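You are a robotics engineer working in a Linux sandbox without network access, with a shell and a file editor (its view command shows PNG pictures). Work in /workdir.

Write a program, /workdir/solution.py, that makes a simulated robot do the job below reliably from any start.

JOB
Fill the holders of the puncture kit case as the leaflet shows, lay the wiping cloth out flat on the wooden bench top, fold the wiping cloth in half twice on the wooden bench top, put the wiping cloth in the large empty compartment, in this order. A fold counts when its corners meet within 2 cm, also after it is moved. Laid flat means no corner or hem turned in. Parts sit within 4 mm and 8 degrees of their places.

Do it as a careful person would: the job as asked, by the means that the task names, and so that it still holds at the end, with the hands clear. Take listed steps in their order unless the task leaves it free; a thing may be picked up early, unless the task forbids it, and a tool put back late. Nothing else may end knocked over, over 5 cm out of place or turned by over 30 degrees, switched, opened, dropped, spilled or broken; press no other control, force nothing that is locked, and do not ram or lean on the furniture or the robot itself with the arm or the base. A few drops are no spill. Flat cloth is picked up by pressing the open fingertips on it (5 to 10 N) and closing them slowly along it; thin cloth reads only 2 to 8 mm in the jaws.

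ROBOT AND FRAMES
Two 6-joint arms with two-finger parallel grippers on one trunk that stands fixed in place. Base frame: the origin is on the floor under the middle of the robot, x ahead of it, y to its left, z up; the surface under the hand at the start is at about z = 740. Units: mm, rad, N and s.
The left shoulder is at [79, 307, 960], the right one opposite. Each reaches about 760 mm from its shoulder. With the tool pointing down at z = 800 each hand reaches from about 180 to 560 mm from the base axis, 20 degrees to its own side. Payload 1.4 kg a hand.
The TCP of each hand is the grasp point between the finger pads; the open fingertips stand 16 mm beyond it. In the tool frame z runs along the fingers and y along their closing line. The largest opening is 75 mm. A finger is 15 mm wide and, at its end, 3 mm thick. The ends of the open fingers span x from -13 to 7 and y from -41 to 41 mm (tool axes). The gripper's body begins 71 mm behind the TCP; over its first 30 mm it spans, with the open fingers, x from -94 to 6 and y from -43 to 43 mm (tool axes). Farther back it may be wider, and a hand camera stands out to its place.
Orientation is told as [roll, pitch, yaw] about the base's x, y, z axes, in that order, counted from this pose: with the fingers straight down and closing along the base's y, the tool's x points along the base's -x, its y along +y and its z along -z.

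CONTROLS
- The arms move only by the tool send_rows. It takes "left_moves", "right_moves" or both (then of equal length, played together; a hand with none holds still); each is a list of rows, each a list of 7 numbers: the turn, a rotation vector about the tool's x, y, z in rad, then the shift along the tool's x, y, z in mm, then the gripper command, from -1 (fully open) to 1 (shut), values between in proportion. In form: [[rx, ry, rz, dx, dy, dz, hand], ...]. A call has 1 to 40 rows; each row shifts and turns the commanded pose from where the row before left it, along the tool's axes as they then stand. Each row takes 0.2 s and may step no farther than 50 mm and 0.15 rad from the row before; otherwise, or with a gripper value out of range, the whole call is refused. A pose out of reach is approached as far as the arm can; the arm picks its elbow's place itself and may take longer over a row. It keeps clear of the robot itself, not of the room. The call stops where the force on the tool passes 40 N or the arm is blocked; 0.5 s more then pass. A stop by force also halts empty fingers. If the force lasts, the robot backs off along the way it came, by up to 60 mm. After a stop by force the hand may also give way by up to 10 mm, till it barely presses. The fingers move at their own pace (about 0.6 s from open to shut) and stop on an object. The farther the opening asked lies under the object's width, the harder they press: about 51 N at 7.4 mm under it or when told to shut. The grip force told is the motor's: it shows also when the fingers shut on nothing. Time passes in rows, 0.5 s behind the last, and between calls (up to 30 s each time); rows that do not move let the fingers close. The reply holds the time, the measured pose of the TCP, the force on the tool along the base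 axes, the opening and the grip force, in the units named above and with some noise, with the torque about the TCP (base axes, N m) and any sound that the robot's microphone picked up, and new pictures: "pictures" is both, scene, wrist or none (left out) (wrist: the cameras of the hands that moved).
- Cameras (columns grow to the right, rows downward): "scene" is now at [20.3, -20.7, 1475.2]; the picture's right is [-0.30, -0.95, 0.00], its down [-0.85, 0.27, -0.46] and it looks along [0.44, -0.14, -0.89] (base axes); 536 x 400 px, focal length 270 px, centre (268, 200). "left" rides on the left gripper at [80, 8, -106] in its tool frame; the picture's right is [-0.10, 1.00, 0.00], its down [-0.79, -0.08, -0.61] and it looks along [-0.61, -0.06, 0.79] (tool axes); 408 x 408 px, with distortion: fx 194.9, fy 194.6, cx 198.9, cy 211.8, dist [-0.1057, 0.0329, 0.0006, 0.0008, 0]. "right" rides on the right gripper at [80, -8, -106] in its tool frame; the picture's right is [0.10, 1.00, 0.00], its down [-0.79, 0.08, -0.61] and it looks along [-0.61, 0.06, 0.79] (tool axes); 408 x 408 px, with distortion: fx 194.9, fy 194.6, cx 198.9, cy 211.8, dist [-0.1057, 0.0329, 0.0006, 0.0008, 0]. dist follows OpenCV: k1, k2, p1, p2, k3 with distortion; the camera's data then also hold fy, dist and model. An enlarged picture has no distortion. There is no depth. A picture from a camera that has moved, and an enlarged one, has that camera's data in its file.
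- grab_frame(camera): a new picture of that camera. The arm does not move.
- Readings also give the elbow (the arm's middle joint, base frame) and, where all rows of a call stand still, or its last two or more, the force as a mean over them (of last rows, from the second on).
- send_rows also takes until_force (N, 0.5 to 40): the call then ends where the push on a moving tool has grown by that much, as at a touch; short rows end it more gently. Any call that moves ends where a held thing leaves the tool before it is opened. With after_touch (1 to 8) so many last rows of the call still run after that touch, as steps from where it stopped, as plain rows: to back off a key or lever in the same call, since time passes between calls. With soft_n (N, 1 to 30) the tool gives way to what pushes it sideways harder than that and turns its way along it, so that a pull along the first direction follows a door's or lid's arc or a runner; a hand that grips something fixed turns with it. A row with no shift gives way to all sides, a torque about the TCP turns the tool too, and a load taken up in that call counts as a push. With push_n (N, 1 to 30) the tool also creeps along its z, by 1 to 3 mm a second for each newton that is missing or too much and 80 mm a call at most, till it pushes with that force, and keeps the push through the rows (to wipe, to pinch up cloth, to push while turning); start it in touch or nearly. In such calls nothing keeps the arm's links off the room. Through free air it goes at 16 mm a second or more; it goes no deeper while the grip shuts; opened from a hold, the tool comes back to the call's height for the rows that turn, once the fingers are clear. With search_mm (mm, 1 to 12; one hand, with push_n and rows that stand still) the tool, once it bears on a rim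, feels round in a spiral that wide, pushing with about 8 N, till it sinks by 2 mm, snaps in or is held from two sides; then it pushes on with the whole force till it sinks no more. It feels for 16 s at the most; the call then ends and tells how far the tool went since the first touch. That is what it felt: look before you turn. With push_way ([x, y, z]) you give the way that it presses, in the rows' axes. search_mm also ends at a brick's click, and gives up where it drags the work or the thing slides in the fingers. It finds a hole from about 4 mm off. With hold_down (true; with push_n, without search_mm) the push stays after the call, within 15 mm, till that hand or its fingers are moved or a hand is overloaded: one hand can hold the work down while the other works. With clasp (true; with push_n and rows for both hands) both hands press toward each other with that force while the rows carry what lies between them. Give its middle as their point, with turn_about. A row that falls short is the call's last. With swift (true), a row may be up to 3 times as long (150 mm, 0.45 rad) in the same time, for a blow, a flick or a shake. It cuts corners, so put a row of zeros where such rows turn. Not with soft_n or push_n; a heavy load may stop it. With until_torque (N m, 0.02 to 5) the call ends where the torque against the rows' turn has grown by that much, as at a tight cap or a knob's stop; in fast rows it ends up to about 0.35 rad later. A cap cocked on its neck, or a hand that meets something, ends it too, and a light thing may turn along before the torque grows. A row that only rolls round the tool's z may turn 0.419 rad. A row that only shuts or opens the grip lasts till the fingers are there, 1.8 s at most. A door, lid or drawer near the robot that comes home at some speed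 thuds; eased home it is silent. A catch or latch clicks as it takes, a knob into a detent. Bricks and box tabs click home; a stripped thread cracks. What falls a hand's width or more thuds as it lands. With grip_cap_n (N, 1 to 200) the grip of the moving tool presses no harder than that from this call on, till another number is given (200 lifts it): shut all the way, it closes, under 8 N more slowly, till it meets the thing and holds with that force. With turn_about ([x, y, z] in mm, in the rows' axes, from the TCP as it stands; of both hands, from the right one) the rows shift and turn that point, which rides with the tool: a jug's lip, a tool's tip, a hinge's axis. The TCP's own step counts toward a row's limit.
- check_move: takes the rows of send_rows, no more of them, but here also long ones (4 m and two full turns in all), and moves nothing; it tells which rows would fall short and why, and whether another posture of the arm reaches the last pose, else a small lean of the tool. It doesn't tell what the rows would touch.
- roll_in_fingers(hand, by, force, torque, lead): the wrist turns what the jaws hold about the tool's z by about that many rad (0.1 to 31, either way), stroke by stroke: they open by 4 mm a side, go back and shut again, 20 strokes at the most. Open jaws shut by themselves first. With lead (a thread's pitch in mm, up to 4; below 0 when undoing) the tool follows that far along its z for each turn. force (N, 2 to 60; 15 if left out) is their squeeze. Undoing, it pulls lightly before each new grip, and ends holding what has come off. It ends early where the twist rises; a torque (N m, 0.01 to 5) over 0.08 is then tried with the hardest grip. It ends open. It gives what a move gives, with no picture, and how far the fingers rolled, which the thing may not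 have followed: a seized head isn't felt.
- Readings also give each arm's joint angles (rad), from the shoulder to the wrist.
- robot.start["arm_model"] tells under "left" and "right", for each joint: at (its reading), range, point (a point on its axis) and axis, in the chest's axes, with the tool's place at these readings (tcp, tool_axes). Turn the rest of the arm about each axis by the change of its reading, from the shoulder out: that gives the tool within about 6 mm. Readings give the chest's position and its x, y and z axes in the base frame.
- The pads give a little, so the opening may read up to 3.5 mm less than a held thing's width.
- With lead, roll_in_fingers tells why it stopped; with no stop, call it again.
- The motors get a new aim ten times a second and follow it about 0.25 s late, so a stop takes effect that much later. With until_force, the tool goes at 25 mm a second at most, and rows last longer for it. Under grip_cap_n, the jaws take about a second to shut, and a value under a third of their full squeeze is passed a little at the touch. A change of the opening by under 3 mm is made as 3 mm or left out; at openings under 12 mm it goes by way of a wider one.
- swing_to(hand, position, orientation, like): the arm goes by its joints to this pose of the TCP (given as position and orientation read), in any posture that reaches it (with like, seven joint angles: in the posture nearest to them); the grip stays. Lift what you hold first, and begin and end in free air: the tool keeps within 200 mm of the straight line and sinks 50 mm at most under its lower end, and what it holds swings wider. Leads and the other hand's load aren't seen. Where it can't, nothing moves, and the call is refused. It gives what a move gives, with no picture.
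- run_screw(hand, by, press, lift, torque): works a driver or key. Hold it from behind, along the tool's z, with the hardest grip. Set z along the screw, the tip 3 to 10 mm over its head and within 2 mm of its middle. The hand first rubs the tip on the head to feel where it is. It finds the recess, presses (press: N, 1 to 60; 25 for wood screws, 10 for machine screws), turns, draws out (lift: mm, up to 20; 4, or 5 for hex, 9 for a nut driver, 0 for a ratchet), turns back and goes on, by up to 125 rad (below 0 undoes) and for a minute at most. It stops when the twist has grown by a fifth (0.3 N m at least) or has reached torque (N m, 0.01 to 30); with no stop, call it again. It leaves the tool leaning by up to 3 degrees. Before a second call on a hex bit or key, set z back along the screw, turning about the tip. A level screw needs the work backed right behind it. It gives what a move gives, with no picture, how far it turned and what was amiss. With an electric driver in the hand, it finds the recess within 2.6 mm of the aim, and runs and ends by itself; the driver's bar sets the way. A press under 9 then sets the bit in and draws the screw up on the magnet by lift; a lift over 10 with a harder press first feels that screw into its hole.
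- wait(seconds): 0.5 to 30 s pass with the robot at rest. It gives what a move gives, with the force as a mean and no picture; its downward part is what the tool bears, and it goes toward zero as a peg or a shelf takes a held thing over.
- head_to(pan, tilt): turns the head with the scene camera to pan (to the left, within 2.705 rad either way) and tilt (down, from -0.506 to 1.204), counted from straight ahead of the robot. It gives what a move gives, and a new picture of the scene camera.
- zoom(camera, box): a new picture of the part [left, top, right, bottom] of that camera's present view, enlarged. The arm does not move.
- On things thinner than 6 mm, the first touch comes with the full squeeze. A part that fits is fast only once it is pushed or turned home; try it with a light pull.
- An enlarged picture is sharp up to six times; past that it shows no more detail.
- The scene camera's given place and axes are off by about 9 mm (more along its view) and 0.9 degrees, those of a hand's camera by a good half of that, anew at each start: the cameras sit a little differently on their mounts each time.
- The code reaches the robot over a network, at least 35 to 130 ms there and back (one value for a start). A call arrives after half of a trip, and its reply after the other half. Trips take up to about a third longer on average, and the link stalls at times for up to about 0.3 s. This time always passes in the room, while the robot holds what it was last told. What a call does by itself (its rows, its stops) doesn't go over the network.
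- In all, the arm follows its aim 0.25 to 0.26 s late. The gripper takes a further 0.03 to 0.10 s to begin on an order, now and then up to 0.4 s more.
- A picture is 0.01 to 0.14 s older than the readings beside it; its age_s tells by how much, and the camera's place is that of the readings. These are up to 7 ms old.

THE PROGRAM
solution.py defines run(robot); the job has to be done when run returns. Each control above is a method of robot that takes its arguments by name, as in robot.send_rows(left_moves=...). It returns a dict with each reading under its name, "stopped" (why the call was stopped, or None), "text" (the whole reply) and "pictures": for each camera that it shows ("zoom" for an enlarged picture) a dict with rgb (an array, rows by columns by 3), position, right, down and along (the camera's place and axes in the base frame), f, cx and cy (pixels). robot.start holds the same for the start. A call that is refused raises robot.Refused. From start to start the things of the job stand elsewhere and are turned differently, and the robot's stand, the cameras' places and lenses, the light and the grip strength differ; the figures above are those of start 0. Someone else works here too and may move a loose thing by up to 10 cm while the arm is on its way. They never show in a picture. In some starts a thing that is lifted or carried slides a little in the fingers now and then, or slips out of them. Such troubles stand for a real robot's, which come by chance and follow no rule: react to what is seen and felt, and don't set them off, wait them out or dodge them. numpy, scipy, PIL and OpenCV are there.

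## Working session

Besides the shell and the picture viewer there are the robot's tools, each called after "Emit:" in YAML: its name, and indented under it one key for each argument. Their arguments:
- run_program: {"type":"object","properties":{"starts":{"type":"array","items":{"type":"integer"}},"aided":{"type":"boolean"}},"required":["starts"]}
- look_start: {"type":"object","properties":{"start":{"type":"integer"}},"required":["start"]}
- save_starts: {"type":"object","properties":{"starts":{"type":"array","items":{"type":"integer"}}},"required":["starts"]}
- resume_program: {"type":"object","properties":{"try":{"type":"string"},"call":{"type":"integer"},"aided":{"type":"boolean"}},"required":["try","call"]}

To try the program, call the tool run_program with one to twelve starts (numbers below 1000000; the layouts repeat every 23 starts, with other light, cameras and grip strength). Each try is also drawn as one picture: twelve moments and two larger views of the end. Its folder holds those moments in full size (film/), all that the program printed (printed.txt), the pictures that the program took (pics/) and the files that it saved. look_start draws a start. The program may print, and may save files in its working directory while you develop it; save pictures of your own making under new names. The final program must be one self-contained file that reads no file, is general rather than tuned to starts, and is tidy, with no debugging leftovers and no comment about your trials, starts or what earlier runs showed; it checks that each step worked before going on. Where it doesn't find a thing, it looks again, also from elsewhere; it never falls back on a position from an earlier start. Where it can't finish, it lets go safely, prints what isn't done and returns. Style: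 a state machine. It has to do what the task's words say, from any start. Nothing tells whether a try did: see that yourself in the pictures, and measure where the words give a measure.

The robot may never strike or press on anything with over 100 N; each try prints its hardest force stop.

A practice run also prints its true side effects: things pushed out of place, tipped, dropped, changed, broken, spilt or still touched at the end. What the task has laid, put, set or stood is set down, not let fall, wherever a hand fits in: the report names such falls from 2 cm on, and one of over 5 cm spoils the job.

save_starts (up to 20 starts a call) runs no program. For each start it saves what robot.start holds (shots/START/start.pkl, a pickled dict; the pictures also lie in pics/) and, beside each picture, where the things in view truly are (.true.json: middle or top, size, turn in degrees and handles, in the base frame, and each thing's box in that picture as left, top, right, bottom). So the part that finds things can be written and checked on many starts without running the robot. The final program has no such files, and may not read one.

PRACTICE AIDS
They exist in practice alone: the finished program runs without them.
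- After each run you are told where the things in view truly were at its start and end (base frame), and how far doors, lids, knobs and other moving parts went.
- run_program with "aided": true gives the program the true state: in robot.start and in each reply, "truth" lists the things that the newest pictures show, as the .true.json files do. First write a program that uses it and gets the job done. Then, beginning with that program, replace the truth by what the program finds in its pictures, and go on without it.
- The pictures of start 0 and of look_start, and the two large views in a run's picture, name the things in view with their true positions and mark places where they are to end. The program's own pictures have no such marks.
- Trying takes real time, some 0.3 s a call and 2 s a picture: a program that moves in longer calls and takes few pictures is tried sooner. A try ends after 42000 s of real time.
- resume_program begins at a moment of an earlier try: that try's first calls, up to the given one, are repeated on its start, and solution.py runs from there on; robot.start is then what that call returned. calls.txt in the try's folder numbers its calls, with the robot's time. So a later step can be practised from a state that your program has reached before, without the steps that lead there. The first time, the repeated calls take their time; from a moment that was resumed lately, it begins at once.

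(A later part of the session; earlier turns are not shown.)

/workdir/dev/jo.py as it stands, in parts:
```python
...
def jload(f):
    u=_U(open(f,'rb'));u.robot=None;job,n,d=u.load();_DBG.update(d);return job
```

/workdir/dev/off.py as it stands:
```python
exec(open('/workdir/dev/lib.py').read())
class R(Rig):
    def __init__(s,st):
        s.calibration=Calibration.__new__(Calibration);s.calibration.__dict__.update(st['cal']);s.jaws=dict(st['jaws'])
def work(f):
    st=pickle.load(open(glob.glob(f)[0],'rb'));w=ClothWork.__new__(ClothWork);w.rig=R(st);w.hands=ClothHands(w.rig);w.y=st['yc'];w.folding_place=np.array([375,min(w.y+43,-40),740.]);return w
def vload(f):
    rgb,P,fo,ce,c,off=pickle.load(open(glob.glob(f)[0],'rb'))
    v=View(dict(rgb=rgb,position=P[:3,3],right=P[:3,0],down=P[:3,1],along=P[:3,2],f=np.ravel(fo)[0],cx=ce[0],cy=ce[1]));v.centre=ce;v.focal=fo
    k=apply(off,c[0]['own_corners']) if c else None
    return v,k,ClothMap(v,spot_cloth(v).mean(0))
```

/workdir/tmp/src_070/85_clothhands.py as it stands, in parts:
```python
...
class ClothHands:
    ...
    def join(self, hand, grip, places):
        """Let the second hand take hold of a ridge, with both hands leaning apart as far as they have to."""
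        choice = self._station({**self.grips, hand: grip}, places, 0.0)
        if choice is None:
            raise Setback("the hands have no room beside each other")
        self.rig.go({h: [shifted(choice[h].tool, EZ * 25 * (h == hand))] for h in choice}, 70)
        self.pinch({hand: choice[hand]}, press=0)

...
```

```bash
cd /workdir && ls runs | tail -20 && ls runs/092_start47 | tail -30 && tail -60 runs/092_start47/printed.txt | cut -c1-220
```

```text
091_start40
091_start41
091_start43
091_start44
092_start46
092_start47
092_start48
092_start49
092_start50
092_start53
092_start54
092_start55
092_start58
092_start61
092_start62
092_start66
093_start58
094_start58
095_start58
096_start58
0829_jinspect.pkl
0833_jstow.pkl
0833_top.jpg
0833_v.pkl
0836_top.jpg
0836_v.pkl
0844_hand.jpg
0851_hand.jpg
0852_jsettle.pkl
0854_jrestore.pkl
0854_top.jpg
0854_v.pkl
0874_jrestore.pkl
0886_jrestore.pkl
0898_jrestore.pkl
0910_jrestore.pkl
0922_jrestore.pkl
0934_jrestore.pkl
0946_jrestore.pkl
0958_jrestore.pkl
0970_jrestore.pkl
0982_jrestore.pkl
0994_jrestore.pkl
1006_jrestore.pkl
1021_top.jpg
1021_v.pkl
calls.txt
film.png
printed.txt
solution.py
  ~[935 1384s] lag right [ 0.18 -0.11  0.3  -0.47 -0.21 -2.65] [-0.3  0.6  0.3] [] None
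[936 1384s] sight right 0.56 191.59 [ -0.42   0.43   0.34   0.3  -28.8   -0.46]
  ~[937 1386s] lag right [ 0.25  0.28 -0.37  0.23 -0.58  1.78] [3.7 0.6 0.8] [] None
[938 1386s] sight right 0.42 133.62 [  0.29   0.32  -0.12   0.05 -26.89  -1.24]
  ~[939 1389s] lag right [-0.04  0.03  0.07 -0.19 -0.21  1.08] [-1.4  0.5 -2.1] [] None
[940 1389s] sight scene 0.54 107.91 [ -0.09   0.21  -0.03   0.29 -29.53  -0.08]
[946 1394s] SETBACK the case was not found
[946 1394s] STATE restore
  ~[947 1398s] lag right [ 0.09 -0.06  0.01  0.17 -0.32 -2.4 ] [-0.7  0.1  0.5] [] None
[948 1398s] sight right 0.56 196.06 [ -0.41   0.28   0.39   0.5  -29.22   0.03]
  ~[949 1400s] lag right [ 0.02  0.05 -0.31  0.38  0.27  2.07] [ 0.2 -0.1  0.1] [] None
[950 1400s] sight right 0.41 151.9 [ -0.01   0.22   0.09  -0.6  -28.64  -1.21]
  ~[951 1403s] lag right [ 0.08 -0.19  0.08 -0.94 -0.75  0.62] [-1.1 -0.1 -3.1] [] None
[952 1403s] sight scene 0.55 108.03 [ -0.08   0.21  -0.02   0.35 -29.52   0.02]
[958 1408s] SETBACK the case was not found
[958 1408s] STATE restore
  ~[959 1412s] lag right [ 0.06 -0.11  0.41 -0.39 -0.57 -3.75] [ 0.2 -0.4  0.4] [] None
[960 1412s] sight right 0.58 191.9 [ -0.27   0.36   0.27   0.45 -28.84  -0.41]
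  ~[961 1414s] lag right [ 0.02  0.73 -0.38  1.57  0.48  3.97] [-0.5 -1.3 -1. ] [] None
[962 1414s] sight right 0.43 145.58 [ -0.02   0.39   0.07  -0.02 -27.94  -0.8 ]
  ~[963 1417s] lag right [ 0.02 -0.3   0.19 -0.59  0.24  0.35] [-0.1  0.2  0. ] [] None
[964 1417s] sight scene 0.56 108.74 [ -0.08   0.21  -0.02   0.31 -29.51  -0.16]
[970 1422s] SETBACK the case was not found
[970 1422s] STATE restore
  ~[971 1426s] lag right [ 0.3  -0.11  0.3   0.01  0.21 -3.11] [0.5 0.4 0.9] [] None
[972 1426s] sight right 0.56 191.14 [ -0.34   0.32   0.35   0.44 -28.8   -0.22]
  ~[973 1429s] lag right [ 0.03  0.5  -0.49  0.99  0.49  2.82] [-0.4 -0.3 -0.5] [] None
[974 1429s] sight right 0.41 142.75 [ -0.04   0.29   0.06  -0.22 -27.74  -0.83]
  ~[975 1431s] lag right [-0.12 -0.21 -0.06 -0.9  -0.4   1.27] [-1.1  2.3 -3.4] [] None
[976 1431s] sight scene 0.56 109.11 [ -0.09   0.22  -0.01   0.31 -29.65   0.06]
[982 1437s] SETBACK the case was not found
[982 1437s] STATE restore
  ~[983 1440s] lag right [ 0.18 -0.23  0.3  -1.02 -0.24 -3.7 ] [0.7 0.7 0.8] [] None
[984 1440s] sight right 0.56 193.73 [ -0.36   0.29   0.35   0.47 -29.07   0.03]
  ~[985 1443s] lag right [ 0.13  0.45 -0.32  0.4  -0.51  3.5 ] [1.6 1.7 0.3] [] None
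[986 1443s] sight right 0.44 141.93 [  0.07   0.37   0.05  -0.65 -27.61  -0.88]
  ~[987 1445s] lag right [-0.07 -0.17  0.43  0.15  0.24  1.65] [ 0.5 -0.8  2.4] [] None
[988 1445s] sight scene 0.57 108.59 [ -0.08   0.22  -0.02   0.39 -29.6    0.03]
[994 1451s] SETBACK the case was not found
[994 1451s] STATE restore
  ~[995 1454s] lag right [ 0.03 -0.34  0.13 -0.86  0.14 -3.79] [ 0.   0.1 -0.1] [] None
[996 1454s] sight right 0.55 196.51 [ -0.61   0.55   0.44   0.17 -29.16  -0.46]
  ~[997 1457s] lag right [-0.26  0.34 -0.37  1.54 -0.11  3.48] [-1.3  0.2 -2. ] [] None
[998 1457s] sight right 0.43 146.59 [ -0.07   0.26   0.11  -0.18 -28.09  -0.91]
  ~[999 1459s] lag right [-0.09 -0.07  0.17  0.19 -0.17  1.55] [1.3 1.1 2.2] [] None
[1000 1459s] sight scene 0.56 109.0 [ -0.1    0.22  -0.01   0.36 -29.73   0.13]
[1006 1465s] SETBACK the case was not found
[1006 1465s] STATE restore
  ~[1007 1468s] lag right [ 0.35 -0.23  0.3  -1.07  0.04 -3.61] [1.  0.1 1.2] [] None
[1008 1468s] sight right 0.56 198.52 [ -0.4    0.38   0.43   0.07 -29.37  -0.71]
  ~[1009 1471s] lag right [ 0.01  0.05 -0.2   0.24 -0.88  2.09] [3.3 1.7 0.3] [] None
[1010 1471s] sight right 0.41 147.19 [  0.03   0.35   0.09  -0.72 -28.19  -1.07]
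  ~[1011 1473s] lag right [-0.09 -0.48  0.11 -1.01 -0.01  2.46] [ 0.5  1.5 -0.1] [] None
[1012 1473s] sight scene 0.54 107.88 [ -0.07   0.23  -0.02   0.35 -29.52  -0.02]
[1018 1479s] SETBACK the case was not found
[1021 1481s] CLOTH 19 u 16.5 0.27 top 25 
[1021 1481s] CLOTH gap 30 5 8 7|-16 -12 17|7 -4 19|5 7 5
[1022 1481s] END [([1, 0, 0], 0, -1), ([1, 0, 0], 0, -1), ([1, -2, 0], 45, -1), ([0, -1, 0], 153, -182), ([0, 0, 0], 0, -295), ([0, 0, 0], 0, -253), ([0, 0, 0], 0, -74)]
Not done: sliding the case back to its place.
                                                                                                                                                                                                                            
```

```bash
cd /workdir && cat src/70_rig.py
```

```text
# ----------------------------------------------------------------------------- the robot

GIVE = 2.0  # mm that a hand yields to a newton


class Setback(Exception):
    """A step did not come out as it should."""


def other(hand):
    return "right" if hand == "left" else "left"


class Rig:
    """The robot's controls in terms of true poses."""

    def __init__(self, robot):
        self.robot = robot
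        self.last = robot.start
        self.aim = {hand: self.reading(hand) for hand in HANDS}
        self.astray = dict.fromkeys(HANDS, False)
        self.jaws = {hand: min(self.width(hand), 75.0) for hand in HANDS}
        self.whole = {camera: View(self._frame(camera)) for camera in ("scene", *HANDS)}
        self.calibration = Calibration({hand: inverse(self.reading(hand)) @ self.whole[hand].told for hand in HANDS})

    # Readings

    def reading(self, hand):
        turn = Rotation.from_euler("xyz", self.last[hand + "_orientation"]).as_matrix()
        return pose(turn @ DOWN, self.last[hand + "_position"])

    def at(self, hand):
        return self.calibration.tool(hand, self.reading(hand))

    def aimed(self, hand):
        return self.calibration.tool(hand, self.aim[hand])

    def width(self, hand):
        return self.last[hand + "_grip_width"]

    def force(self, hand):
        return np.array(self.last[hand + "_wrist_force"])

    def margin(self, hand, T, room=0.0):
        """The joints' margin at a pose, and so many mm farther from the shoulder."""
        reading = self.calibration.reading_for(hand, T)
        beyond = shifted(reading, rot(EZ * bearing(hand, T[:3, 3])) @ EX * room)
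        return min(reach_margin(hand, reading), reach_margin(hand, beyond))

    # Pictures

    def _frame(self, camera):
        return self.robot.grab_frame(camera=camera)["pictures"][camera]

    def _view(self, camera, picture):
        view = View(picture)
        view.pose = self.calibration.camera(camera, view.told)
        if camera == "scene":
            view.hide([DECK] + [solid for hand in HANDS for solid in self._arm_solids(hand)])
        else:
            tool = view.pose @ inverse(self.calibration.mount(camera))
            view.hide([apply(tool, s) for s in finger_solids(self.width(camera)) + [PALM]],
                      int(1 + 1.5 * view.scale_at(tool[:3, 3])))
        return view

    def _arm_solids(self, hand):
        frames = link_frames(hand, joints(hand, self.reading(hand)))
        ball = 55 * np.r_[circle(1, 0, 8), circle(0.7, 0.7, 8), circle(0.7, -0.7, 8)]
        tool = self.at(hand)
        spine = [f[:3, 3] for f in frames[1:5]] + [apply(tool, [-44, 0, -110])]
        camera = apply(tool, self.calibration.mount(hand)[:3, 3])
        return ([np.r_[ball + a, ball + b] for a, b in zip(spine, spine[1:])]
                + [apply(tool, s) for s in finger_solids(self.width(hand)) + [PALM]]
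                + [np.r_[ball * 0.35 + camera, ball * 0.35 + spine[-1]]])

    def look(self, camera):
        self.whole[camera] = self._view(camera, self._frame(camera))
        return self.whole[camera]

    def turn_head(self, pan, tilt):
        self.robot.head_to(pan=float(pan), tilt=float(tilt))
        return self.look("scene")

    def zoom(self, camera, box):
        picture = self.robot.zoom(camera=camera, box=[int(round(b)) for b in box])["pictures"]["zoom"]
        return self._view(camera, picture)

    def zoom_on(self, points, margin, camera="scene"):
        """An enlarged picture of some points and so many mm around them."""
        view = copy(self.whole[camera])
        told = view.told if camera == "scene" else self.reading(camera) @ self.calibration.mounts[camera]
        view.pose = self.calibration.camera(camera, told)
        ring = circle(margin, 0, 8) @ view.pose[:3, :3].T
        pixels = view.project(np.reshape(points, (-1, 1, 3)) + ring).reshape(-1, 2)
        low = np.clip(pixels.min(0), 0, view.size - 30)
        return self.zoom(camera, np.r_[low, np.clip(pixels.max(0), low + 30, view.size)])

    # Moves

    def _rows(self, hand, start, end, count):
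        turn = rotvec(start[:3, :3].T @ end[:3, :3]) / count
        shift = start[:3, :3].T @ (end[:3, 3] - start[:3, 3]) / count
        return [[*turn, *(rot(-turn * k) @ shift), 1 - self.jaws[hand] / 37.5] for k in range(count)]

    def send(self, rows, loaded=False, **options):
        """Play rows for one or both hands; gives why they were stopped, or None.

        The commanded poses are kept track of, and set right by the readings unless a load
        holds the hands off them.
        """
        for first in range(0, max(map(len, rows.values())), 40):
            batch = {hand: [[float(x) for x in row] for row in own[first:first + 40]]
                     for hand, own in rows.items()}
            self.last = self.robot.send_rows(**{h + "_moves": r for h, r in batch.items()}, **options)
            stopped = self.last["stopped"] or next(
                (f"{key}: {why}" for key, why in self.last.items() if "out of reach" in key), None)
            for hand, own in batch.items():
                for row in own:
                    self.aim[hand] = stepped(self.aim[hand], row[:6])
                lag = step_between(self.aim[hand], self.reading(hand))
                trace("lag", hand, lag * [57, 57, 57, 1, 1, 1], self.force(hand), list(options), stopped, level=2)
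                self.astray[hand] = np.linalg.norm(lag[3:]) > 7 or np.linalg.norm(lag[:3]) > 0.04
                if stopped or "push_n" in options:
                    self.aim[hand] = self.reading(hand)
                    if not stopped:
                        way = np.array(options["push_way"]) * GIVE * options["push_n"]
                        self.aim[hand] = stepped(self.aim[hand], np.r_[0, 0, 0, way])
                elif not loaded:
                    self.aim[hand] = stepped(self.aim[hand], lag * (1.0 if self.astray[hand] else 0.25))
            if stopped:
                break
        return stopped

    def move(self, paths, speed=150.0, rest=0, **options):
        """Take hands through equally long lists of poses, at so many mm a second."""
        aims = {hand: [self.aim[hand]] + [self.calibration.reading_for(hand, T) for T in path]
                for hand, path in paths.items()}
        rows = {hand: [] for hand in paths}
        for k in range(len(next(iter(paths.values())))):
            steps = np.array([step_between(a[k], a[k + 1]) for a in aims.values()])
            count = int(np.ceil(max(np.linalg.norm(steps[:, 3:], axis=1).max() / (0.2 * speed),
                                    np.linalg.norm(steps[:, :3], axis=1).max() / 0.145, 1)))
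            for hand, a in aims.items():
                rows[hand] += self._rows(hand, a[k], a[k + 1], count)
        for hand in rows:
            rows[hand] += self.still(hand, rest)
        return self.send(rows, **options)

    def passed(self, paths):
        """How many poses of their paths the hands have left behind."""
        misses = sum(np.linalg.norm([step_between(T, self.at(hand)) * [100, 100, 100, 1, 1, 1] for T in path], axis=1)
                     for hand, path in paths.items())
        return int(misses.argmin()) + 1

    def go(self, paths, speed=150.0, rest=0, loaded=False):
        """As move, for a way that has to be free. Where a joint comes to its end on the way, the hands go on from there."""
        stopped = self.move(paths, speed, rest, loaded=loaded)
        for _ in range(4):
            if stopped and "out of reach" in stopped:
                paths = {hand: path[min(self.passed(paths), len(path) - 1):] for hand, path in paths.items()}
                stopped = self.move(paths, speed, rest, loaded=loaded)
        if not stopped and not loaded and any(self.astray[hand] for hand in paths):
            stopped = self.move({hand: path[-1:] for hand, path in paths.items()}, speed, rest)
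        if stopped:
            raise Setback(f"a move was stopped: {stopped}")

    def ease(self, hand, target, tolerance, step=50.0):
        """Work the soft arm onto a nearby pose, correcting its aim by the readings.

        It sinks by a step at most at a time, and only while it is about over the pose.
        """
        for _ in range(16):
            over = self.above(hand, target, max(self.at(hand)[2, 3] - target[2, 3], 0))
            goal = self.calibration.reading_for(hand, shifted(target, EX * (over - target)[0, 3]))
            now = self.reading(hand)
            turn, way = step_between(now, goal)[:3], goal[:3, 3] - now[:3, 3]
            aside = np.linalg.norm(np.r_[way[:2], turn * [25, 25, 50]])
            trace("ease", way, aside, level=2)
            if aside < tolerance and abs(way[2]) < 0.8 + tolerance:
                return
            way[2] = max(way[2], -step * min(tolerance / aside, 1) ** 2)
            count = int(np.linalg.norm(np.r_[way / 10, turn / 0.1])) + 1
            aim = shifted(stepped(self.aim[hand], np.r_[turn, 0, 0, 0]), way)
            stopped = self.send({hand: self._rows(hand, self.aim[hand], aim, count) + self.still(hand, 1)}, loaded=True)
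            if stopped or np.linalg.norm(self.aim[hand][:3, 3] - self.reading(hand)[:3, 3]) > 10:
                return

    def still(self, hand, count):
        return [[0.0] * 6 + [1 - self.jaws[hand] / 37.5]] * count

    def set_jaws(self, hand, opening, rows=1, **options):
        """Bring the fingers to an opening, evenly over so many rows."""
        widths = np.linspace(min(self.width(hand), 75.0), opening, rows + 1)[1:]
        self.jaws[hand] = opening
        return self.send({hand: [[0.0] * 6 + [min(1 - w / 37.5, 1.0)] for w in widths]}, **options)

    def work_jaws(self, opening, targets, **options):
        """Open or shut the fingers slowly while the hands go to poses."""
        for _ in range(4):
            starts = {hand: min(self.width(hand), 75.0) for hand in targets}
            count = max(3, *(int(abs(opening - start) / 4.5) for start in starts.values()))
            rows = {}
            for hand, target in targets.items():
                self.jaws[hand] = opening
                steps = self._rows(hand, self.aim[hand], self.calibration.reading_for(hand, target), count)
                widths = np.linspace(starts[hand], opening, count + 1)[1:]
                rows[hand] = [step[:6] + [1 - width / 37.5] for step, width in zip(steps, widths)]
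            if not self.send(rows, loaded=True, **options):
                break

    def route(self, hand, target, height, start=None):
        """Poses that lead up to a height, across it by the joints, and down to a target."""
        start = self.at(hand) if start is None else start
        ends = [self.raised(hand, T, height) for T in (start, target)]
        first, last = (joints(hand, self.leaned(hand, self.off_deck(hand, T), 0.05)) for T in ends)
        path = [start, self.off_deck(hand, start, self.width(hand), 10.0), ends[0]]
        for q in np.linspace(first, last, int(np.abs(last - first).max() / 0.5) + 2):
            T = link_frames(hand, q)[-1]
            T[2, 3] = max(T[2, 3], min(ends[0][2, 3], ends[1][2, 3]))
            path.append(self.leaned(hand, self.off_deck(hand, T), 0.03))
        path += [ends[1], target]
        return [T for before, T in zip(path, path[1:-1])
                if min(np.abs(T - before).max(), np.abs(T - target).max()) > 3] + [target]

    def off_deck(self, hand, T, opening=75.0, room=15.0):
        """T moved ahead until the hand keeps that far from the deck."""
        reading = self.calibration.reading_for(hand, T)
        ahead = next(x for x in range(0, 900, 3) if deck_margin(shifted(reading, EX * x), opening) >= room)
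        return shifted(T, EX * ahead)

    def above(self, hand, T, rise):
        """The pose so many mm over T, or a little ahead of that where the deck is in the way."""
        return self.off_deck(hand, shifted(T, EZ * rise), max(self.jaws[hand], self.width(hand)), min(5 + rise / 2, 12))

    def leaned(self, hand, T, margin=0.12):
        """T leaning outward as far as the arm's joints need for that margin."""
        across = rot(EZ * bearing(hand, T[:3, 3])) @ EY
        for lean in np.arange(0, 0.65, 0.1):
            leaning = pose(rot(-across * lean) @ T[:3, :3], T[:3, 3])
            if joint_margin(hand, self.calibration.reading_for(hand, leaning)) > margin:
                return leaning
        return T

    def raised(self, hand, T, height):
        """T lifted to a height, as the arm can take it there."""
        if T[2, 3] >= height:
            return T
        margin = min(0.12, joint_margin(hand, self.calibration.reading_for(hand, T)))
        leaning = self.leaned(hand, self.above(hand, T, height - T[2, 3]), margin)
        return self.above(hand, pose(leaning[:3, :3], T[:3, 3]), height - T[2, 3])

    def travel(self, hand, target, height=870.0, speed=200.0, rest=0):
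        self.go({hand: self.route(hand, target, height)}, speed, rest)

    def park(self, *hands):
        for hand in hands:
            if np.linalg.norm(self.at(hand)[:3, 3] - PARKED[hand][:3, 3]) > 50:
                self.travel(hand, PARKED[hand], 900.0, 240.0)
```

```bash
cd /workdir && grep -v "~\[" runs/092_start47/printed.txt | grep -n -E "STATE (make_room|restore)|slid|sight|find_case" | awk -F'[][ ]' '$2+0>0' | sed -n 1,400p | grep -A14 -E "STATE make_room" | cut -c1-160; echo ....; grep -v "~\[" runs/092_start47/printed.txt | grep -A26 -m1 "STATE restore" | cut -c1-160; grep -E "^ *(85[4-9]|8[67][0-9])" runs/092_start47/calls.txt | cut -c1-150 | head -30
```

```text
247:[654 991s] STATE make_room
248:[656 1006s] sight right 0.59 3.68 [-0.7   0.17  0.46 -1.2  -0.93  0.03]
249:[659 1015s] slid 4.8 [ 2.3 12.7 12.9]
250:[662 1019s] sight right 0.36 8.32 [ 0.32 -0.21  0.12 -2.08  0.7  -0.57]
251:[664 1023s] sight right 0.49 2.19 [-0.4  -0.25  0.26  0.29 -0.69  0.05]
252:[667 1028s] slid 3.1 [5.8 4.2 0.7]
253:[670 1033s] sight right 0.36 1.29 [ 0.17 -0.11  0.04 -0.62  0.19 -0.58]
254:[672 1037s] sight right 0.46 2.83 [-0.29 -0.21  0.3  -0.11  0.21 -0.11]
255:[675 1042s] slid 2.7 [7.  1.8 0.2]
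256:[678 1046s] sight right 0.36 0.45 [ 0.34  0.06  0.01 -0.46  0.23 -0.41]
318:[854 1281s] sight right 0.4 4.4 [ 0.04 -0.5  -0.04 -0.16  0.53 -0.98]
323:[854 1281s] STATE restore
324:[856 1285s] sight right 0.48 1.12 [-0.37 -0.2   0.2   0.63 -0.74  0.21]
325:[859 1294s] slid 3.1 [-3.1 -6.2  0.9]
326:[862 1297s] sight right 0.44 4.04 [ 5.17  5.35 -1.08 -3.91  0.05 -8.1 ]
....
[854 1281s] STATE restore
[856 1285s] sight right 0.48 1.12 [-0.37 -0.2   0.2   0.63 -0.74  0.21]
[859 1294s] slid 3.1 [-3.1 -6.2  0.9]
[862 1297s] sight right 0.44 4.04 [ 5.17  5.35 -1.08 -3.91  0.05 -8.1 ]
[864 1300s] sight right 0.58 189.63 [ -0.31   0.27   0.33   0.37 -28.68  -0.08]
[866 1302s] sight right 0.43 142.93 [  0.06   0.33  -0.03   0.05 -27.77  -1.17]
[868 1304s] sight scene 0.6 241.74 [ -0.17  -0.01  -0.05   1.31 -30.11   0.17]
[874 1310s] SETBACK the case was not found
[874 1310s] STATE restore
[876 1313s] sight right 0.55 189.95 [ -0.47   0.47   0.37   0.35 -28.71  -0.36]
[878 1316s] sight right 0.43 138.21 [  0.13   0.46  -0.01  -0.78 -27.24  -0.52]
[880 1318s] sight scene 0.55 108.35 [ -0.07   0.22  -0.02   0.25 -29.54  -0.  ]
[886 1324s] SETBACK the case was not found
[886 1324s] STATE restore
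[888 1328s] sight right 0.56 192.7 [ -0.41   0.43   0.39   0.26 -28.88  -0.53]
[890 1330s] sight right 0.42 145.84 [  0.01   0.31   0.03  -0.21 -28.03  -1.  ]
[892 1332s] sight scene 0.57 108.71 [ -0.11   0.23  -0.01   0.26 -29.62  -0.01]
[898 1338s] SETBACK the case was not found
[898 1338s] STATE restore
[900 1342s] sight right 0.56 194.0 [ -0.44   0.41   0.41   0.37 -28.97  -0.05]
[902 1344s] sight right 0.43 149.69 [ -0.     0.33   0.09  -0.69 -28.39  -0.66]
[904 1346s] sight scene 0.56 108.29 [ -0.09   0.19  -0.04   0.38 -29.51  -0.14]
[910 1352s] SETBACK the case was not found
[910 1352s] STATE restore
[912 1356s] sight right 0.56 193.2 [ -0.29   0.33   0.36   0.27 -28.97  -0.29]
[914 1358s] sight right 0.42 145.09 [ -0.05   0.27   0.07  -0.26 -27.93  -0.87]
[916 1361s] sight scene 0.55 107.4 [ -0.09   0.23  -0.02   0.29 -29.51   0.06]
854 1281.2 s grab_frame
855 1285.3 s send_rows
856 1285.4 s grab_frame
857 1287.3 s send_rows
858 1288.3 s send_rows
859 1293.9 s send_rows
860 1295.0 s send_rows
861 1297.2 s send_rows
862 1297.3 s grab_frame
863 1299.6 s send_rows
864 1299.7 s grab_frame
865 1302.1 s send_rows
866 1302.2 s grab_frame
867 1304.4 s send_rows
868 1304.5 s zoom
869 1306.0 s head_to
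870 1306.0 s grab_frame
871 1307.7 s head_to
872 1307.8 s grab_frame
873 1309.8 s head_to
874 1309.9 s grab_frame
875 1313.4 s send_rows
876 1313.5 s grab_frame
877 1315.9 s send_rows
878 1316.0 s grab_frame
879 1318.3 s send_rows
```

View /workdir/runs/092_start47/film.png

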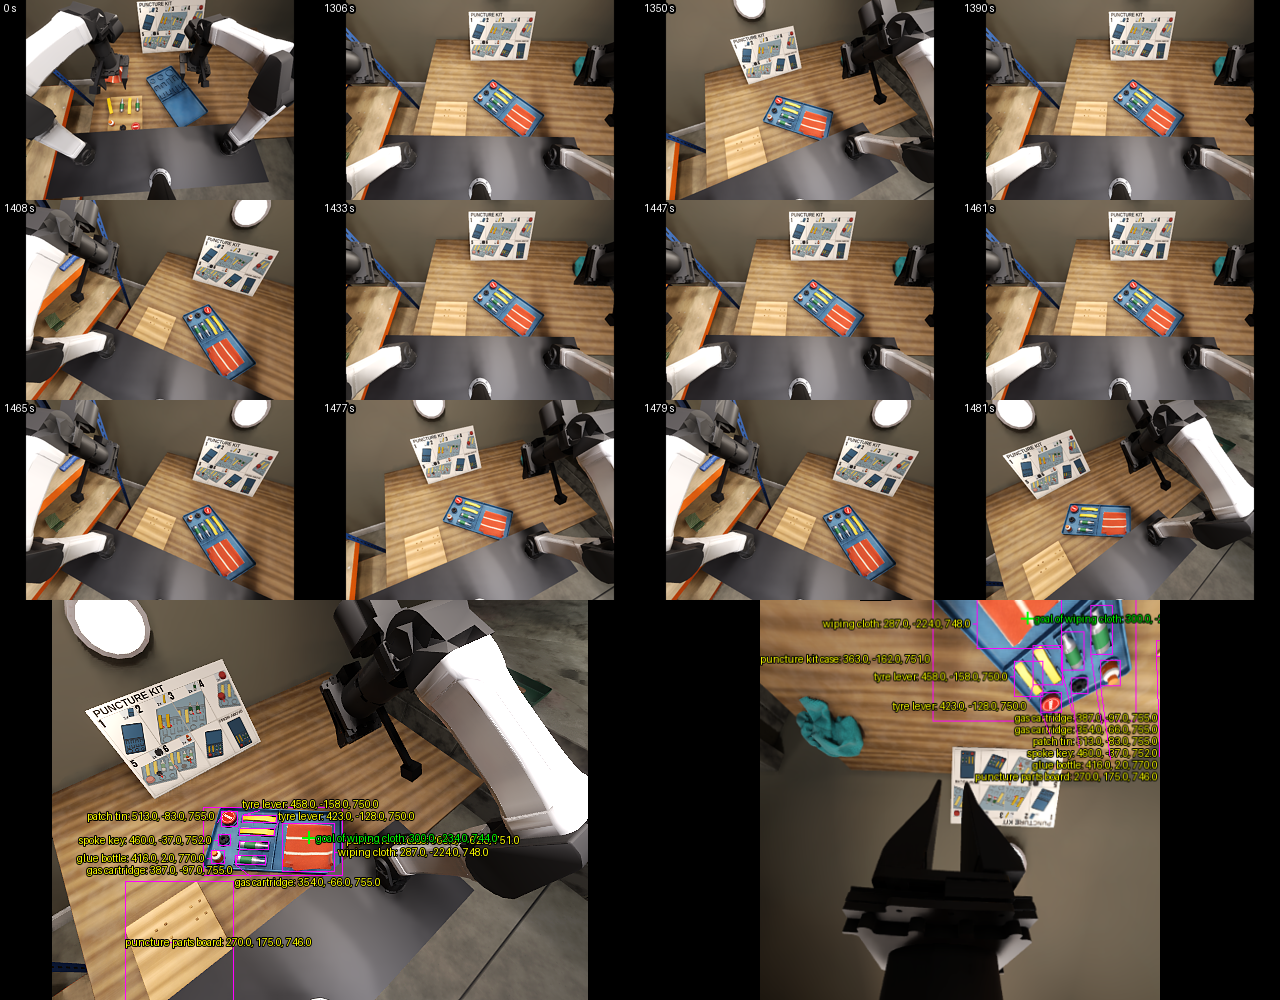

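```bash
cd /workdir && cat dev/jo.py; cat dev/j.sh; grep -n "def solve_pose" -A32 src/20_view.py; grep -n "def spread_info" -A6 src/*.py; grep -n "cached_property" -A4 src/20_view.py | head -60
```

```text
exec(open('dev/off.py').read())
def jload(f):
    u=_U(open(f,'rb'));u.robot=None;job,n,d=u.load();_DBG.update(d);return job
#!/bin/bash
# j.sh "variant dict args" [job pkl [experiment.py]]  : debug build of the whole job
cd /workdir; echo "def VARIANT(r): return dict($1)" > tmp/v.py
echo "_JOB=[]" >> tmp/v.py; for f in $2; do echo "_JOB.append('$(base64 -w0 $f)')" >> tmp/v.py; done
dev/build.sh tmp/v.py dev/e11.py $3
151:def solve_pose(T, edges, prior, prior_info, tolerance, swelling=False):
152-    """Robust least squares for a pose; gives it with the information that the edges hold.
153-
154-    With swelling, an outline that appears thicker or thinner all round does not count against a pose.
155-    """
156-    def errors(at):
157-        return np.concatenate([e.errors(at) for e in edges])
158-
159-    weights = np.concatenate([e.weights for e in edges])
160-    nudges = np.diag([1e-4] * 3 + [1e-2] * 3)
161-    for limit in (2.0 * tolerance, 1.4 * tolerance, tolerance):
162-        error = errors(T)
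163-        slope = np.stack([(errors(stepped(T, n)) - error) / n.sum() for n in nudges], 1)
164-        trust = weights / (1 + (error / limit) ** 2) ** 2 / max(tolerance, 1.0) ** 2
165-        slope -= swelling * (trust @ slope) / (trust.sum() + 1)
166-        weighted = slope.T * trust
167-        info = weighted @ slope
168-        pull = weighted @ error + prior_info @ step_between(prior, T)
169-        T = stepped(T, -np.linalg.solve(info + prior_info, pull))
170-    return T, info
171-
172-
173-def agreement(T, edges, tolerance, swelling=0.0):
174-    """How many of the model's points lie on an edge, and how many were sought."""
175-    errors = np.concatenate([e.errors(T) for e in edges])
176-    if len(errors):
177-        errors -= np.clip(np.median(errors), -swelling, swelling)
178-    return (np.abs(errors) < tolerance).sum(), sum(e.sought for e in edges)
179-
180-
181-def spread_info(turn, shift):
182-    return np.diag(1.0 / np.r_[np.broadcast_to(turn, 3), np.broadcast_to(shift, 3)] ** 2)
183-
src/20_view.py:181:def spread_info(turn, shift):
src/20_view.py-182-    return np.diag(1.0 / np.r_[np.broadcast_to(turn, 3), np.broadcast_to(shift, 3)] ** 2)
src/20_view.py-183-
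src/20_view.py-184-
src/20_view.py-185-def level_grid(centre, half, pitch, z):
src/20_view.py-186-    """A square of points at height z: rows run along x, columns along y."""
src/20_view.py-187-    steps = np.arange(-half, half + pitch / 2, pitch)
61:    @cached_property
62-    def blueness(self):
63-        return (self.smooth[..., 2] - self.smooth[..., 0]) / (self.smooth.sum(-1) + 45)
64-
65:    @cached_property
66-    def light(self):
67-        return cv2.GaussianBlur(((self.rgb[..., 1:] / 255) ** 2.2).mean(-1), (0, 0), 0.8)
68-
69:    @cached_property
70-    def shades(self):
71-        """Each pixel's cell in a 16 x 16 x 16 table of colours."""
72-        redness, warmth = np.arcsinh(4 * np.array(hues(self.smooth)))
73-        cells = np.stack([6 + 4 * redness, 6 + 4 * warmth, np.sqrt(self.smooth.max(-1))], -1)
--
76:    @cached_property
77-    def colours(self):
78-        """Masks of the parts' colours, judged against the wood in the picture."""
79-        red, green, blue = np.moveaxis(self.smooth, -1, 0)
80-        redness, warmth = hues(self.smooth)
```

```bash
cd /workdir && cat > tmp/t9.py <<'E'
exec(open('dev/jo.py').read())
import glob
for d in sorted(glob.glob('runs/092_*')):
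    fs=sorted(glob.glob(d+'/*_j*.pkl'))
    out=[]
    for key,idx in (('jsurvey',0),('jmake_room',0),('jspread',0),('jrestore',0),('j',-1)):
        g=[f for f in fs if '_'+key in f]
        if g:
            s=jload(g[idx]).rig.calibration.state[6:9]; out.append('%s %4d %4d %4d'%(g[idx].split('_j')[1][:5],np.degrees(s[0]),s[1],s[2]))
    print(d[-2:],int(d[-2:])%23,' | '.join(out))
import json
for s in range(23):
    f=glob.glob(f'shots/{s}/pics/*scene*.true.json')
    if f:
        t=json.load(open(f[0])); 
        if s==0: print(str(t)[:600])
E
python3 tmp/t9.py; cat dev/e11.py | head -150
```

```text
46 0 surve    9  414 -239 | make_    9  414 -237 | sprea    9  404 -655 | settl   10  406 -654
47 1 surve -152  389 -127 | make_ -153  388 -131 | sprea -131  414 -537 | resto -131  415 -537 | resto -131  383 -187
48 2 surve    0  339  -50 | surve    4  407  -49
49 3 surve   -8  413   42 | make_   -8  415   42 | sprea   -9  398 -396 | resto   -9  399 -397 | surve   -9  421   25
50 4 surve    0  387   96 | make_    5  424   97 | sprea    5  408 -391 | settl    5  409 -393
53 7 surve   -3  453  -85 | make_   -3  453  -86 | sprea   -3  406 -482 | resto   -3  407 -482 | surve   -4  459  -88
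54 8 surve   11  423  -42 | make_   11  423  -42 | sprea   10  405 -443 | resto   10  406 -443 | surve   12  424  -47
55 9 surve   15  405 -262 | surve   15  406 -264
58 12 surve   16  444 -162 | make_   16  444 -161 | sprea   18  406 -572 | resto   18  406 -572 | surve   17  453 -159
61 15 surve  -14  514 -104 | make_  -14  513 -105 | sprea  -13  406 -514 | settl  -14  407 -516
62 16 surve    6  454  -60 | make_    6  455  -60 | sprea    5  406 -444 | settl    5  408 -445
66 20 surve   12  335 -192 | make_   15  417 -192 | sprea   15  407 -618 | sprea   15  407 -618
{'time_s': 0.0, 'things': [{'name': 'puncture kit case', 'centre': [422.0, -237.0, 751.0], 'size': [200.0, 390.0, 22.0], 'yaw': -80.0, 'tilt': 0, 'foot_top_z': [740.0, 762.0], 'box': [245, 130, 359, 250]}, {'name': 'tyre lever', 'centre': [430.0, 115.0, 754.0], 'size': [18.0, 104.0, 12.0], 'yaw': -154.0, 'tilt': 10, 'foot_top_z': [740.0, 769.0], 'box': [171, 197, 202, 224]}, {'name': 'tyre lever', 'centre': [375.0, 1.0, 755.0], 'size': [18.0, 104.0, 12.0], 'yaw': -99.0, 'tilt': 0, 'foot_top_z': [749.0, 761.0], 'box': [224, 201, 233, 233]}, {'name': 'gas cartridge', 'centre': [381.0, 44.0, 760.
def run(robot):
    import io,base64
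    V.update(VARIANT(robot));trace('V',V);robot=Spy(robot)
    try:
        if robot.start['clock']>1:
            def ld(b):
                u=_U(io.BytesIO(base64.b64decode(b)));u.robot=robot;return u.load()
            job,n,d=min(map(ld,_JOB),key=lambda j:abs(j[2]['clock']-robot.start['clock'])+np.abs(np.subtract(j[0].rig.last['right_position'],robot.start['right_position'])).sum()*5);_DBG.update(d);assert abs(d['clock']-robot.start['clock'])<5,'stale';job.rig.last=robot.wait(seconds=0.5)
            if 'main' in globals(): main(job)
            else: job.run(getattr(job,V.get('state',n)))
        else:
            job=Job(robot)
            if V.get('nofill'): Filler.choose=lambda s:False
            job.run()
    except SystemExit: pass
    except Exception as e:
        import traceback;print('CRASH',repr(e),[(f.name,f.lineno) for f in traceback.extract_tb(e.__traceback__)])
    finally:
        print(' '*2500)
```

```bash
cd /workdir && for d in runs/0[789]*; do s=${d##*start}; n=$(grep -c "slid" $d/printed.txt 2>/dev/null); if [ "$n" != "" ] && [ "$n" -gt 0 ]; then echo "$((s%23)) $d $(grep slid $d/printed.txt | head -3 | sed 's/.*slid//' | tr '\n' ';')"; fi; done | sort -n | awk '{k=$1; c[k]++; if (c[k]<=2 || k==1 || k==10 || k==18) print}' | cut -c1-140; python3 - <<'E'
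import json,glob
for s in range(23):
    names=set()
    for f in glob.glob(f'/workdir/shots/{s}/pics/*.true.json'):
        for t in json.load(open(f))['things']:
            if t['name'] not in ('tyre lever','gas cartridge','patch tin','spoke key','glue bottle','wiping cloth','puncture parts board'):
                names.add((t['name'],tuple(int(x) for x in t.get('centre',t.get('top',[0,0,0]))[:2]),t.get('yaw')))
    print(s,sorted(names))
E
```

```text
0 runs/078_start0  2.9 [-1.3  5.7  0.7]; 2.9 [ 2.7 -3.6  1.4];
0 runs/079_start0  2.9 [-2.4  5.9  0.8];
1 runs/078_start1  2.7 [-4.1  6.6  4.2]; 2.9 [6.  1.9 2.9]; 2.9 [-1.1 -6.8  2.5];
1 runs/083_start1  2.7 [-0.4  3.5  3.5]; 2.7 [4.8 0.9 0.9];
1 runs/092_start47  4.8 [ 2.3 12.7 12.9]; 3.1 [5.8 4.2 0.7]; 2.7 [7.  1.8 0.2];
2 runs/083_start2  2.8 [-3.2  4.7  0.6];
2 runs/084_start2  2.8 [-3.3  4.4 -0.3];
3 runs/079_start3  2.6 [-2.7  4.3  1.4];
3 runs/090_start26  2.7 [ 3.7  0.9 -0.3];
4 runs/079_start4  2.6 [-1.4  4.2  1.1];
4 runs/083_start4  2.6 [3.7 2.2 0.9];
5 runs/078_start5  2.8 [-6.2  9.5  2.2]; 2.8 [ 0.  -4.7  1. ];
5 runs/083_start5  2.7 [-5.6  6.4  1. ];
6 runs/078_start6  4.1 [4.4 6.9 6.4]; 3.0 [-1.   5.   0.4];
6 runs/079_start6  2.8 [-1.6  3.7 -0.2];
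7 runs/090_start30  2.6 [-3.6  5.3 -0.2];
7 runs/092_start53  3.0 [-0.4  6.   0.5]; 3.0 [-2.8 -5.1  1.4];
8 runs/090_start31  2.6 [-3.5  2.3 -0.2];
8 runs/092_start54  2.7 [-4.1  6.5  3.2]; 2.7 [-3.9 -6.5  1. ];
9 runs/090_start32  2.7 [-1.3  5.   0.8];
9 runs/091_start32  2.7 [-0.8  4.7  1.2];
10 runs/078_start10  3.1 [-3.   6.5  0.7];
10 runs/083_start10  3.7 [-4.4  8.4  2.2]; 2.8 [-8.5  5.7  1.2];
10 runs/090_start33  3.0 [-4.9  4.6  0.5];
11 runs/083_start11  2.7 [-1.9  5.9  2.8];
11 runs/084_start11  2.7 [-2.4  7.1  5.9];
12 runs/090_start35  2.9 [0.2 4.5 2.1]; 2.9 [6.5 0.4 1.2];
12 runs/091_start35  3.1 [-3.   6.   2.3]; 2.9 [5.1 1.4 1.5];
13 runs/078_start13  2.7 [-1.3  5.6 -0.3]; 2.7 [-2.6 -4.4 -0.1];
13 runs/083_start13  2.7 [ 6.  -1.4  1.1];
14 runs/078_start14  2.7 [ 2.1  2.3 -0.1];
14 runs/079_start14  2.7 [-7.3  6.6  2.8];
15 runs/090_start38  2.8 [-0.5  3.5  2.7];
15 runs/091_start38  2.8 [-3.9  5.8  1.5];
16 runs/090_start39  2.6 [-3.3  6.4  1.6];
16 runs/092_start62  2.7 [-1.9  4.   0.4];ing the case back to its place.;
17 runs/078_start17  2.8 [-4.   8.8  0.2]; 2.8 [-1.3 -5.   0.3];
17 runs/090_start40  2.7 [-1.9  4.4  1.3];
18 runs/078_start18  2.7 [-7.7  7.6  2.3]; 3.1 [-0.4 -6.4  3.9]; 2.7 [ 0.7 -4.9  0.3];
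18 runs/083_start18  2.7 [-5.3  7.   1.5];
18 runs/084_start18  2.7 [-2.4  3.7  0.3];
18 runs/086_start18  2.7 [-3.3  6.1  2.1];
18 runs/091_start41  2.8 [-5.   5.6  2.3];
19 runs/078_start19  2.9 [-5.1  8.6  1.2];
19 runs/079_start19  2.9 [-3.9  6.9  0.6];
20 runs/086_start20  3.8 [-1.   7.1  6.7];
20 runs/091_start43  2.9 [-2.6  4.2  1.3];
21 runs/078_start21  2.9 [-5.4 -1.3  0.4]; 2.9 [-5.4  0.1 -0.3]; 2.6 [-9.2 -0.2  5.3];
21 runs/079_start21  2.6 [-2.1  5.1  2.6];
22 runs/078_start22  2.8 [-0.4  4.8  2.2]; 3.1 [-2.8 -5.5  0.7];
22 runs/079_start22  2.8 [-1.   3.4  3.2];
0 [('large empty compartment', (516, -221), -80.0), ('puncture kit case', (422, -237), -80.0), ('torch', (439, 594), 1.0)]
1 [('large empty compartment', (304, -167), 118.0), ('puncture kit case', (389, -122), 118.0), ('wooden bench top', (540, -250), -90.0)]
2 [('large empty compartment', (435, -54), -91.0), ('puncture kit case', (339, -52), -91.0), ('wooden bench top', (540, -250), -90.0)]
3 [('large empty compartment', (500, 28), -99.0), ('puncture kit case', (405, 43), -99.0), ('wooden bench top', (590, -100), -90.0)]
4 [('large empty compartment', (498, 101), -89.0), ('puncture kit case', (402, 99), -89.0), ('wooden bench top', (590, -100), -90.0)]
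5 [('large empty compartment', (533, -142), -87.0), ('puncture kit case', (438, -147), -87.0), ('wooden bench top', (590, -300), -90.0)]
6 [('large empty compartment', (546, -220), -105.0), ('puncture kit case', (453, -196), -105.0), ('torch', (489, 644), 1.0)]
7 [('large empty compartment', (546, -92), -94.0), ('puncture kit case', (450, -86), -94.0), ('wooden bench top', (590, -250), -90.0)]
8 [('large empty compartment', (512, -29), -79.0), ('puncture kit case', (418, -48), -79.0), ('wooden bench top', (590, -200), -90.0)]
9 [('large empty compartment', (497, -237), -75.0), ('puncture kit case', (404, -262), -75.0), ('wooden bench top', (590, -400), -90.0)]
10 [('large empty compartment', (254, -184), 79.0), ('puncture kit case', (348, -202), 79.0), ('wooden bench top', (540, -350), -90.0)]
11 [('large empty compartment', (547, -44), -99.0), ('puncture kit case', (453, -28), -99.0), ('wooden bench top', (590, -200), -90.0)]
12 [('large empty compartment', (541, -125), -73.0), ('puncture kit case', (449, -153), -73.0), ('wooden bench top', (590, -300), -90.0)]
13 [('large empty compartment', (553, -87), -79.0), ('puncture kit case', (459, -105), -79.0), ('wooden bench top', (640, -250), -90.0)]
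14 [('large empty compartment', (568, -87), -79.0), ('puncture kit case', (474, -106), -79.0), ('wooden bench top', (640, -250), -90.0)]
15 [('large empty compartment', (602, -132), -105.0), ('puncture kit case', (509, -108), -105.0), ('torch', (489, 744), 1.0), ('wooden bench top', (640, -250), -90.0)]
16 [('large empty compartment', (542, -51), -83.0), ('puncture kit case', (447, -62), -83.0), ('wooden bench top', (590, -200), -90.0)]
17 [('large empty compartment', (505, -118), -92.0), ('puncture kit case', (409, -114), -92.0), ('wooden bench top', (540, -300), -90.0)]
18 [('large empty compartment', (350, -246), 96.0), ('puncture kit case', (446, -235), 96.0), ('wooden bench top', (590, -400), -90.0)]
19 [('large empty compartment', (499, -160), -102.0), ('puncture kit case', (405, -140), -102.0), ('wooden bench top', (590, -300), -90.0)]
20 [('large empty compartment', (431, -170), -77.0), ('puncture kit case', (338, -192), -77.0), ('wooden bench top', (540, -350), -90.0)]
21 [('large empty compartment', (452, -210), -87.0), ('puncture kit case', (356, -215), -87.0), ('wooden bench top', (540, -350), -90.0)]
22 [('large empty compartment', (528, 44), -95.0), ('puncture kit case', (432, 53), -95.0), ('wooden bench top', (590, -100), -90.0)]
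```

```bash
cd /workdir && ls runs/092_start48 | sed 's/^[0-9]*_//' | sort | uniq -c; cat dev/build.sh; ls dev; grep -n "def trace_case" -A10 dev/*.py | head -30; grep -n "def trace_fit" -A10 dev/*.py | head -14; cat dev/release.py; cat src/55_layout.py
```

```text
      1 calls.txt
     44 case.pkl
     35 check.pkl
      1 film.png
     22 hold.pkl
      1 jcalibrate.pkl
      1 jfind_case.pkl
     30 jsurvey.pkl
     18 look.pkl
      1 printed.txt
      1 solution.py
#!/bin/bash
# usage: build.sh [experiment.py]  (debug build)
cd /workdir; cat src/*.py dev/debug.py $@ > solution.py; python3 -m py_compile solution.py
armfit.py
armfit2.py
armfit3.py
arms.py
ba.py
base0.py
build.sh
c.sh
casefit.py
corners.py
debug.py
deck.py
e1.py
e10.py
e11.py
e2.py
e3.py
e4.py
e5.py
e6.py
e7.py
e8.py
e9.py
embed.py
f.py
f.sh
f2.py
fake.py
fing.py
fits.py
j.sh
jo.py
k.py
k0.py
l.sh
lib.py
m.sh
mont.py
montage.py
off.py
p.sh
p1.py
p2.py
p3.py
p4.py
p5.py
p6.py
p7.py
pic.py
pr.py
release.py
seg.py
shape.py
st.py
sub.py
sw.py
t.py
tops.py
x.py
y.py
dev/debug.py:64:def trace_case(v,T):
dev/debug.py-65-    dump('case',(v.rgb.astype(np.uint8),v.pose,v.focal,v.centre,v.clear>0,T))
dev/debug.py-66-def true_part(kind,k):
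dev/debug.py-67-    c=thing('puncture kit case')
dev/debug.py-68-    if not c: return ''
dev/debug.py-69-    C=pose(rot(EZ*np.radians(c[0]['yaw']+90)),[*c[0]['centre'][:2],740])
dev/debug.py-70-    return min([(np.round(apply(inverse(C),t['centre'])-kind.seats[k][:3,3],0).astype(int).tolist(),t['tilt'],int(t['yaw']-c[0]['yaw'])) for t in thing(kind.name)],key=lambda a:np.linalg.norm(a[0]),default='')
dev/debug.py-71-def trace_seat(f,tag,case,target):
dev/debug.py-72-    if not V.get('seat'): return
dev/debug.py-73-    rig,h=f.rig,f.grasp.hand;k,n=f.holder;T=rig.at(h)@f.grasp.hold;keep=f.part.pose;f.part.pose=T
dev/debug.py-74-    v=rig.zoom_on(apply(T,k.corners),45,h);C=f._see_case(v,case);f.part.pose=keep
dev/debug.py:62:def trace_fit(tag,v,kind,T):
dev/debug.py-63-    dump(tag,(v.rgb.astype(np.uint8),v.pose,v.focal,v.centre,v.clear>0,kind.name,T))
dev/debug.py-64-def trace_case(v,T):
dev/debug.py-65-    dump('case',(v.rgb.astype(np.uint8),v.pose,v.focal,v.centre,v.clear>0,T))
dev/debug.py-66-def true_part(kind,k):
dev/debug.py-67-    c=thing('puncture kit case')
dev/debug.py-68-    if not c: return ''
dev/debug.py-69-    C=pose(rot(EZ*np.radians(c[0]['yaw']+90)),[*c[0]['centre'][:2],740])
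dev/debug.py-70-    return min([(np.round(apply(inverse(C),t['centre'])-kind.seats[k][:3,3],0).astype(int).tolist(),t['tilt'],int(t['yaw']-c[0]['yaw'])) for t in thing(kind.name)],key=lambda a:np.linalg.norm(a[0]),default='')
dev/debug.py-71-def trace_seat(f,tag,case,target):
dev/debug.py-72-    if not V.get('seat'): return
import glob,re,ast,sys
out=[]
for f in sorted(glob.glob('/workdir/src/*.py')):
    for l in open(f):
        if re.match(r'\s*(for \w+ in \w+: )?(trace\w*|tc)\(',l): continue
        out.append(re.sub(r'''V\.get\(["']\w+["'], ([^)]*)\)''',r'\1',l))
s=''.join(out).replace('def run(self, state=None):\n        state = state or self.find_case','def run(self):\n        state = self.find_case').replace('self.surprise','misfit')
s=re.sub(r'\n *self\.view = view\n','\n',s)
ast.parse(s);assert not re.search(r'trace|V\.get|_DBG',s)
open('/workdir/solution.py','w').write(s);print(s.count('\n'),'lines')


# ----------------------------------------------------------------------------- what lies where

class Part:
    def __init__(self, kind, T, score=1.0):
        self.kind, self.pose, self.score = kind, T, score

    @property
    def place(self):
        return self.pose[:3, 3]


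class Layout:
    """The things on the bench, as far as they have been seen."""

    def __init__(self, calibration):
        self.case = calibration.case
        self.board, self.parts, self.cloth = None, [], np.zeros((0, 3))

    def ground(self, points):
        """The height of the bench, the board or the case's floor under points."""
        heights = BENCH_Z + CASE_FLOOR * (outside(self.case(), CASE_HALF, points) < 0)
        if self.board is None:
            return heights
        return np.where(outside(self.board, BOARD_HALF, points) < 0, BOARD_TOP, heights)

    def on_pegs(self, points):
        """Whether any point is on the pegs between which the board holds cartridges."""
        return cKDTree(apply(self.board, BOARD_PEGS)[:, :2]).query(points[:, :2])[0].min() < 5

    def walls(self):
        return apply(self.case(), CASE_TOPS)

    def clutter(self, but=None):
        """Points on the loose things."""
        return np.concatenate([self.cloth[::4] + EZ * 12] + [apply(p.pose, p.kind.cloud) for p in self.parts if p is not but])

    def is_flat_under(self, kind, T):
        if self.board is None or cKDTree(self.walls()[:, :2]).query(apply(T, kind.cloud)[:, :2])[0].min() < 5:
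            return False
        return self.ground(T[:3, 3] + circle(12, 0, 8)).min() >= self.ground(apply(T, kind.cloud)).max()

    def find(self, view, kind, expected=None):
        """The parts of a kind that a view shows, the clearest first; or only the one near an expected pose."""
        found = []
        for pixel in blobs(view, kind, BENCH_Z + 18):
            spots = np.array([view.on_level(pixel, BENCH_Z + height) for height in (18, 55 if kind is GLUE else 18)])
            if 140 < spots[0, 0] < 720 and (expected is None or np.linalg.norm(spots - expected[:3, 3], axis=1).min() < 35):
                fits = [part for T in guesses(view, kind, pixel, self.ground) for part in self._fit(view, kind, T)]
                found += sorted(fits, key=lambda part: part.score)[-1:]
        if expected is not None:
            found += self._fit(view, kind, expected, 0.07)
        trace("fits", kind.name, np.array([p.score for p in found]), level=2)
        found = sorted((part for part in found if part.score > 0.42), key=lambda part: -part.score)
        return [part for k, part in enumerate(found)
                if all(np.linalg.norm(part.place - p.place) > 0.9 * kind.width for p in found[:k])]

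    def _fit(self, view, kind, T, favour=0.0):
        """Fits from a guess; the farther one leans, the less it is believed."""
        slant, rolls = 0.08 if kind is CARTRIDGE else 0.03, (0,)
        if not self.is_flat_under(kind, T):
            slant, rolls = 0.45, (0,) if kind.is_round or favour else (0, -0.6, 0.6)
        info, reaches = resting_info(T, slant, 5 + 10 * slant), CLOSE if favour else WIDE
        fits = [fit_part(view, kind, T @ pose(rot(EX * roll), 0), info, reaches) for roll in rolls]
        return [Part(kind, S, score * (1 + favour - 0.1 * np.linalg.norm(kind.lean(S)))) for S, score in fits]

    def seat(self, kind, number):
        return self.case() @ kind.seats[number]
```

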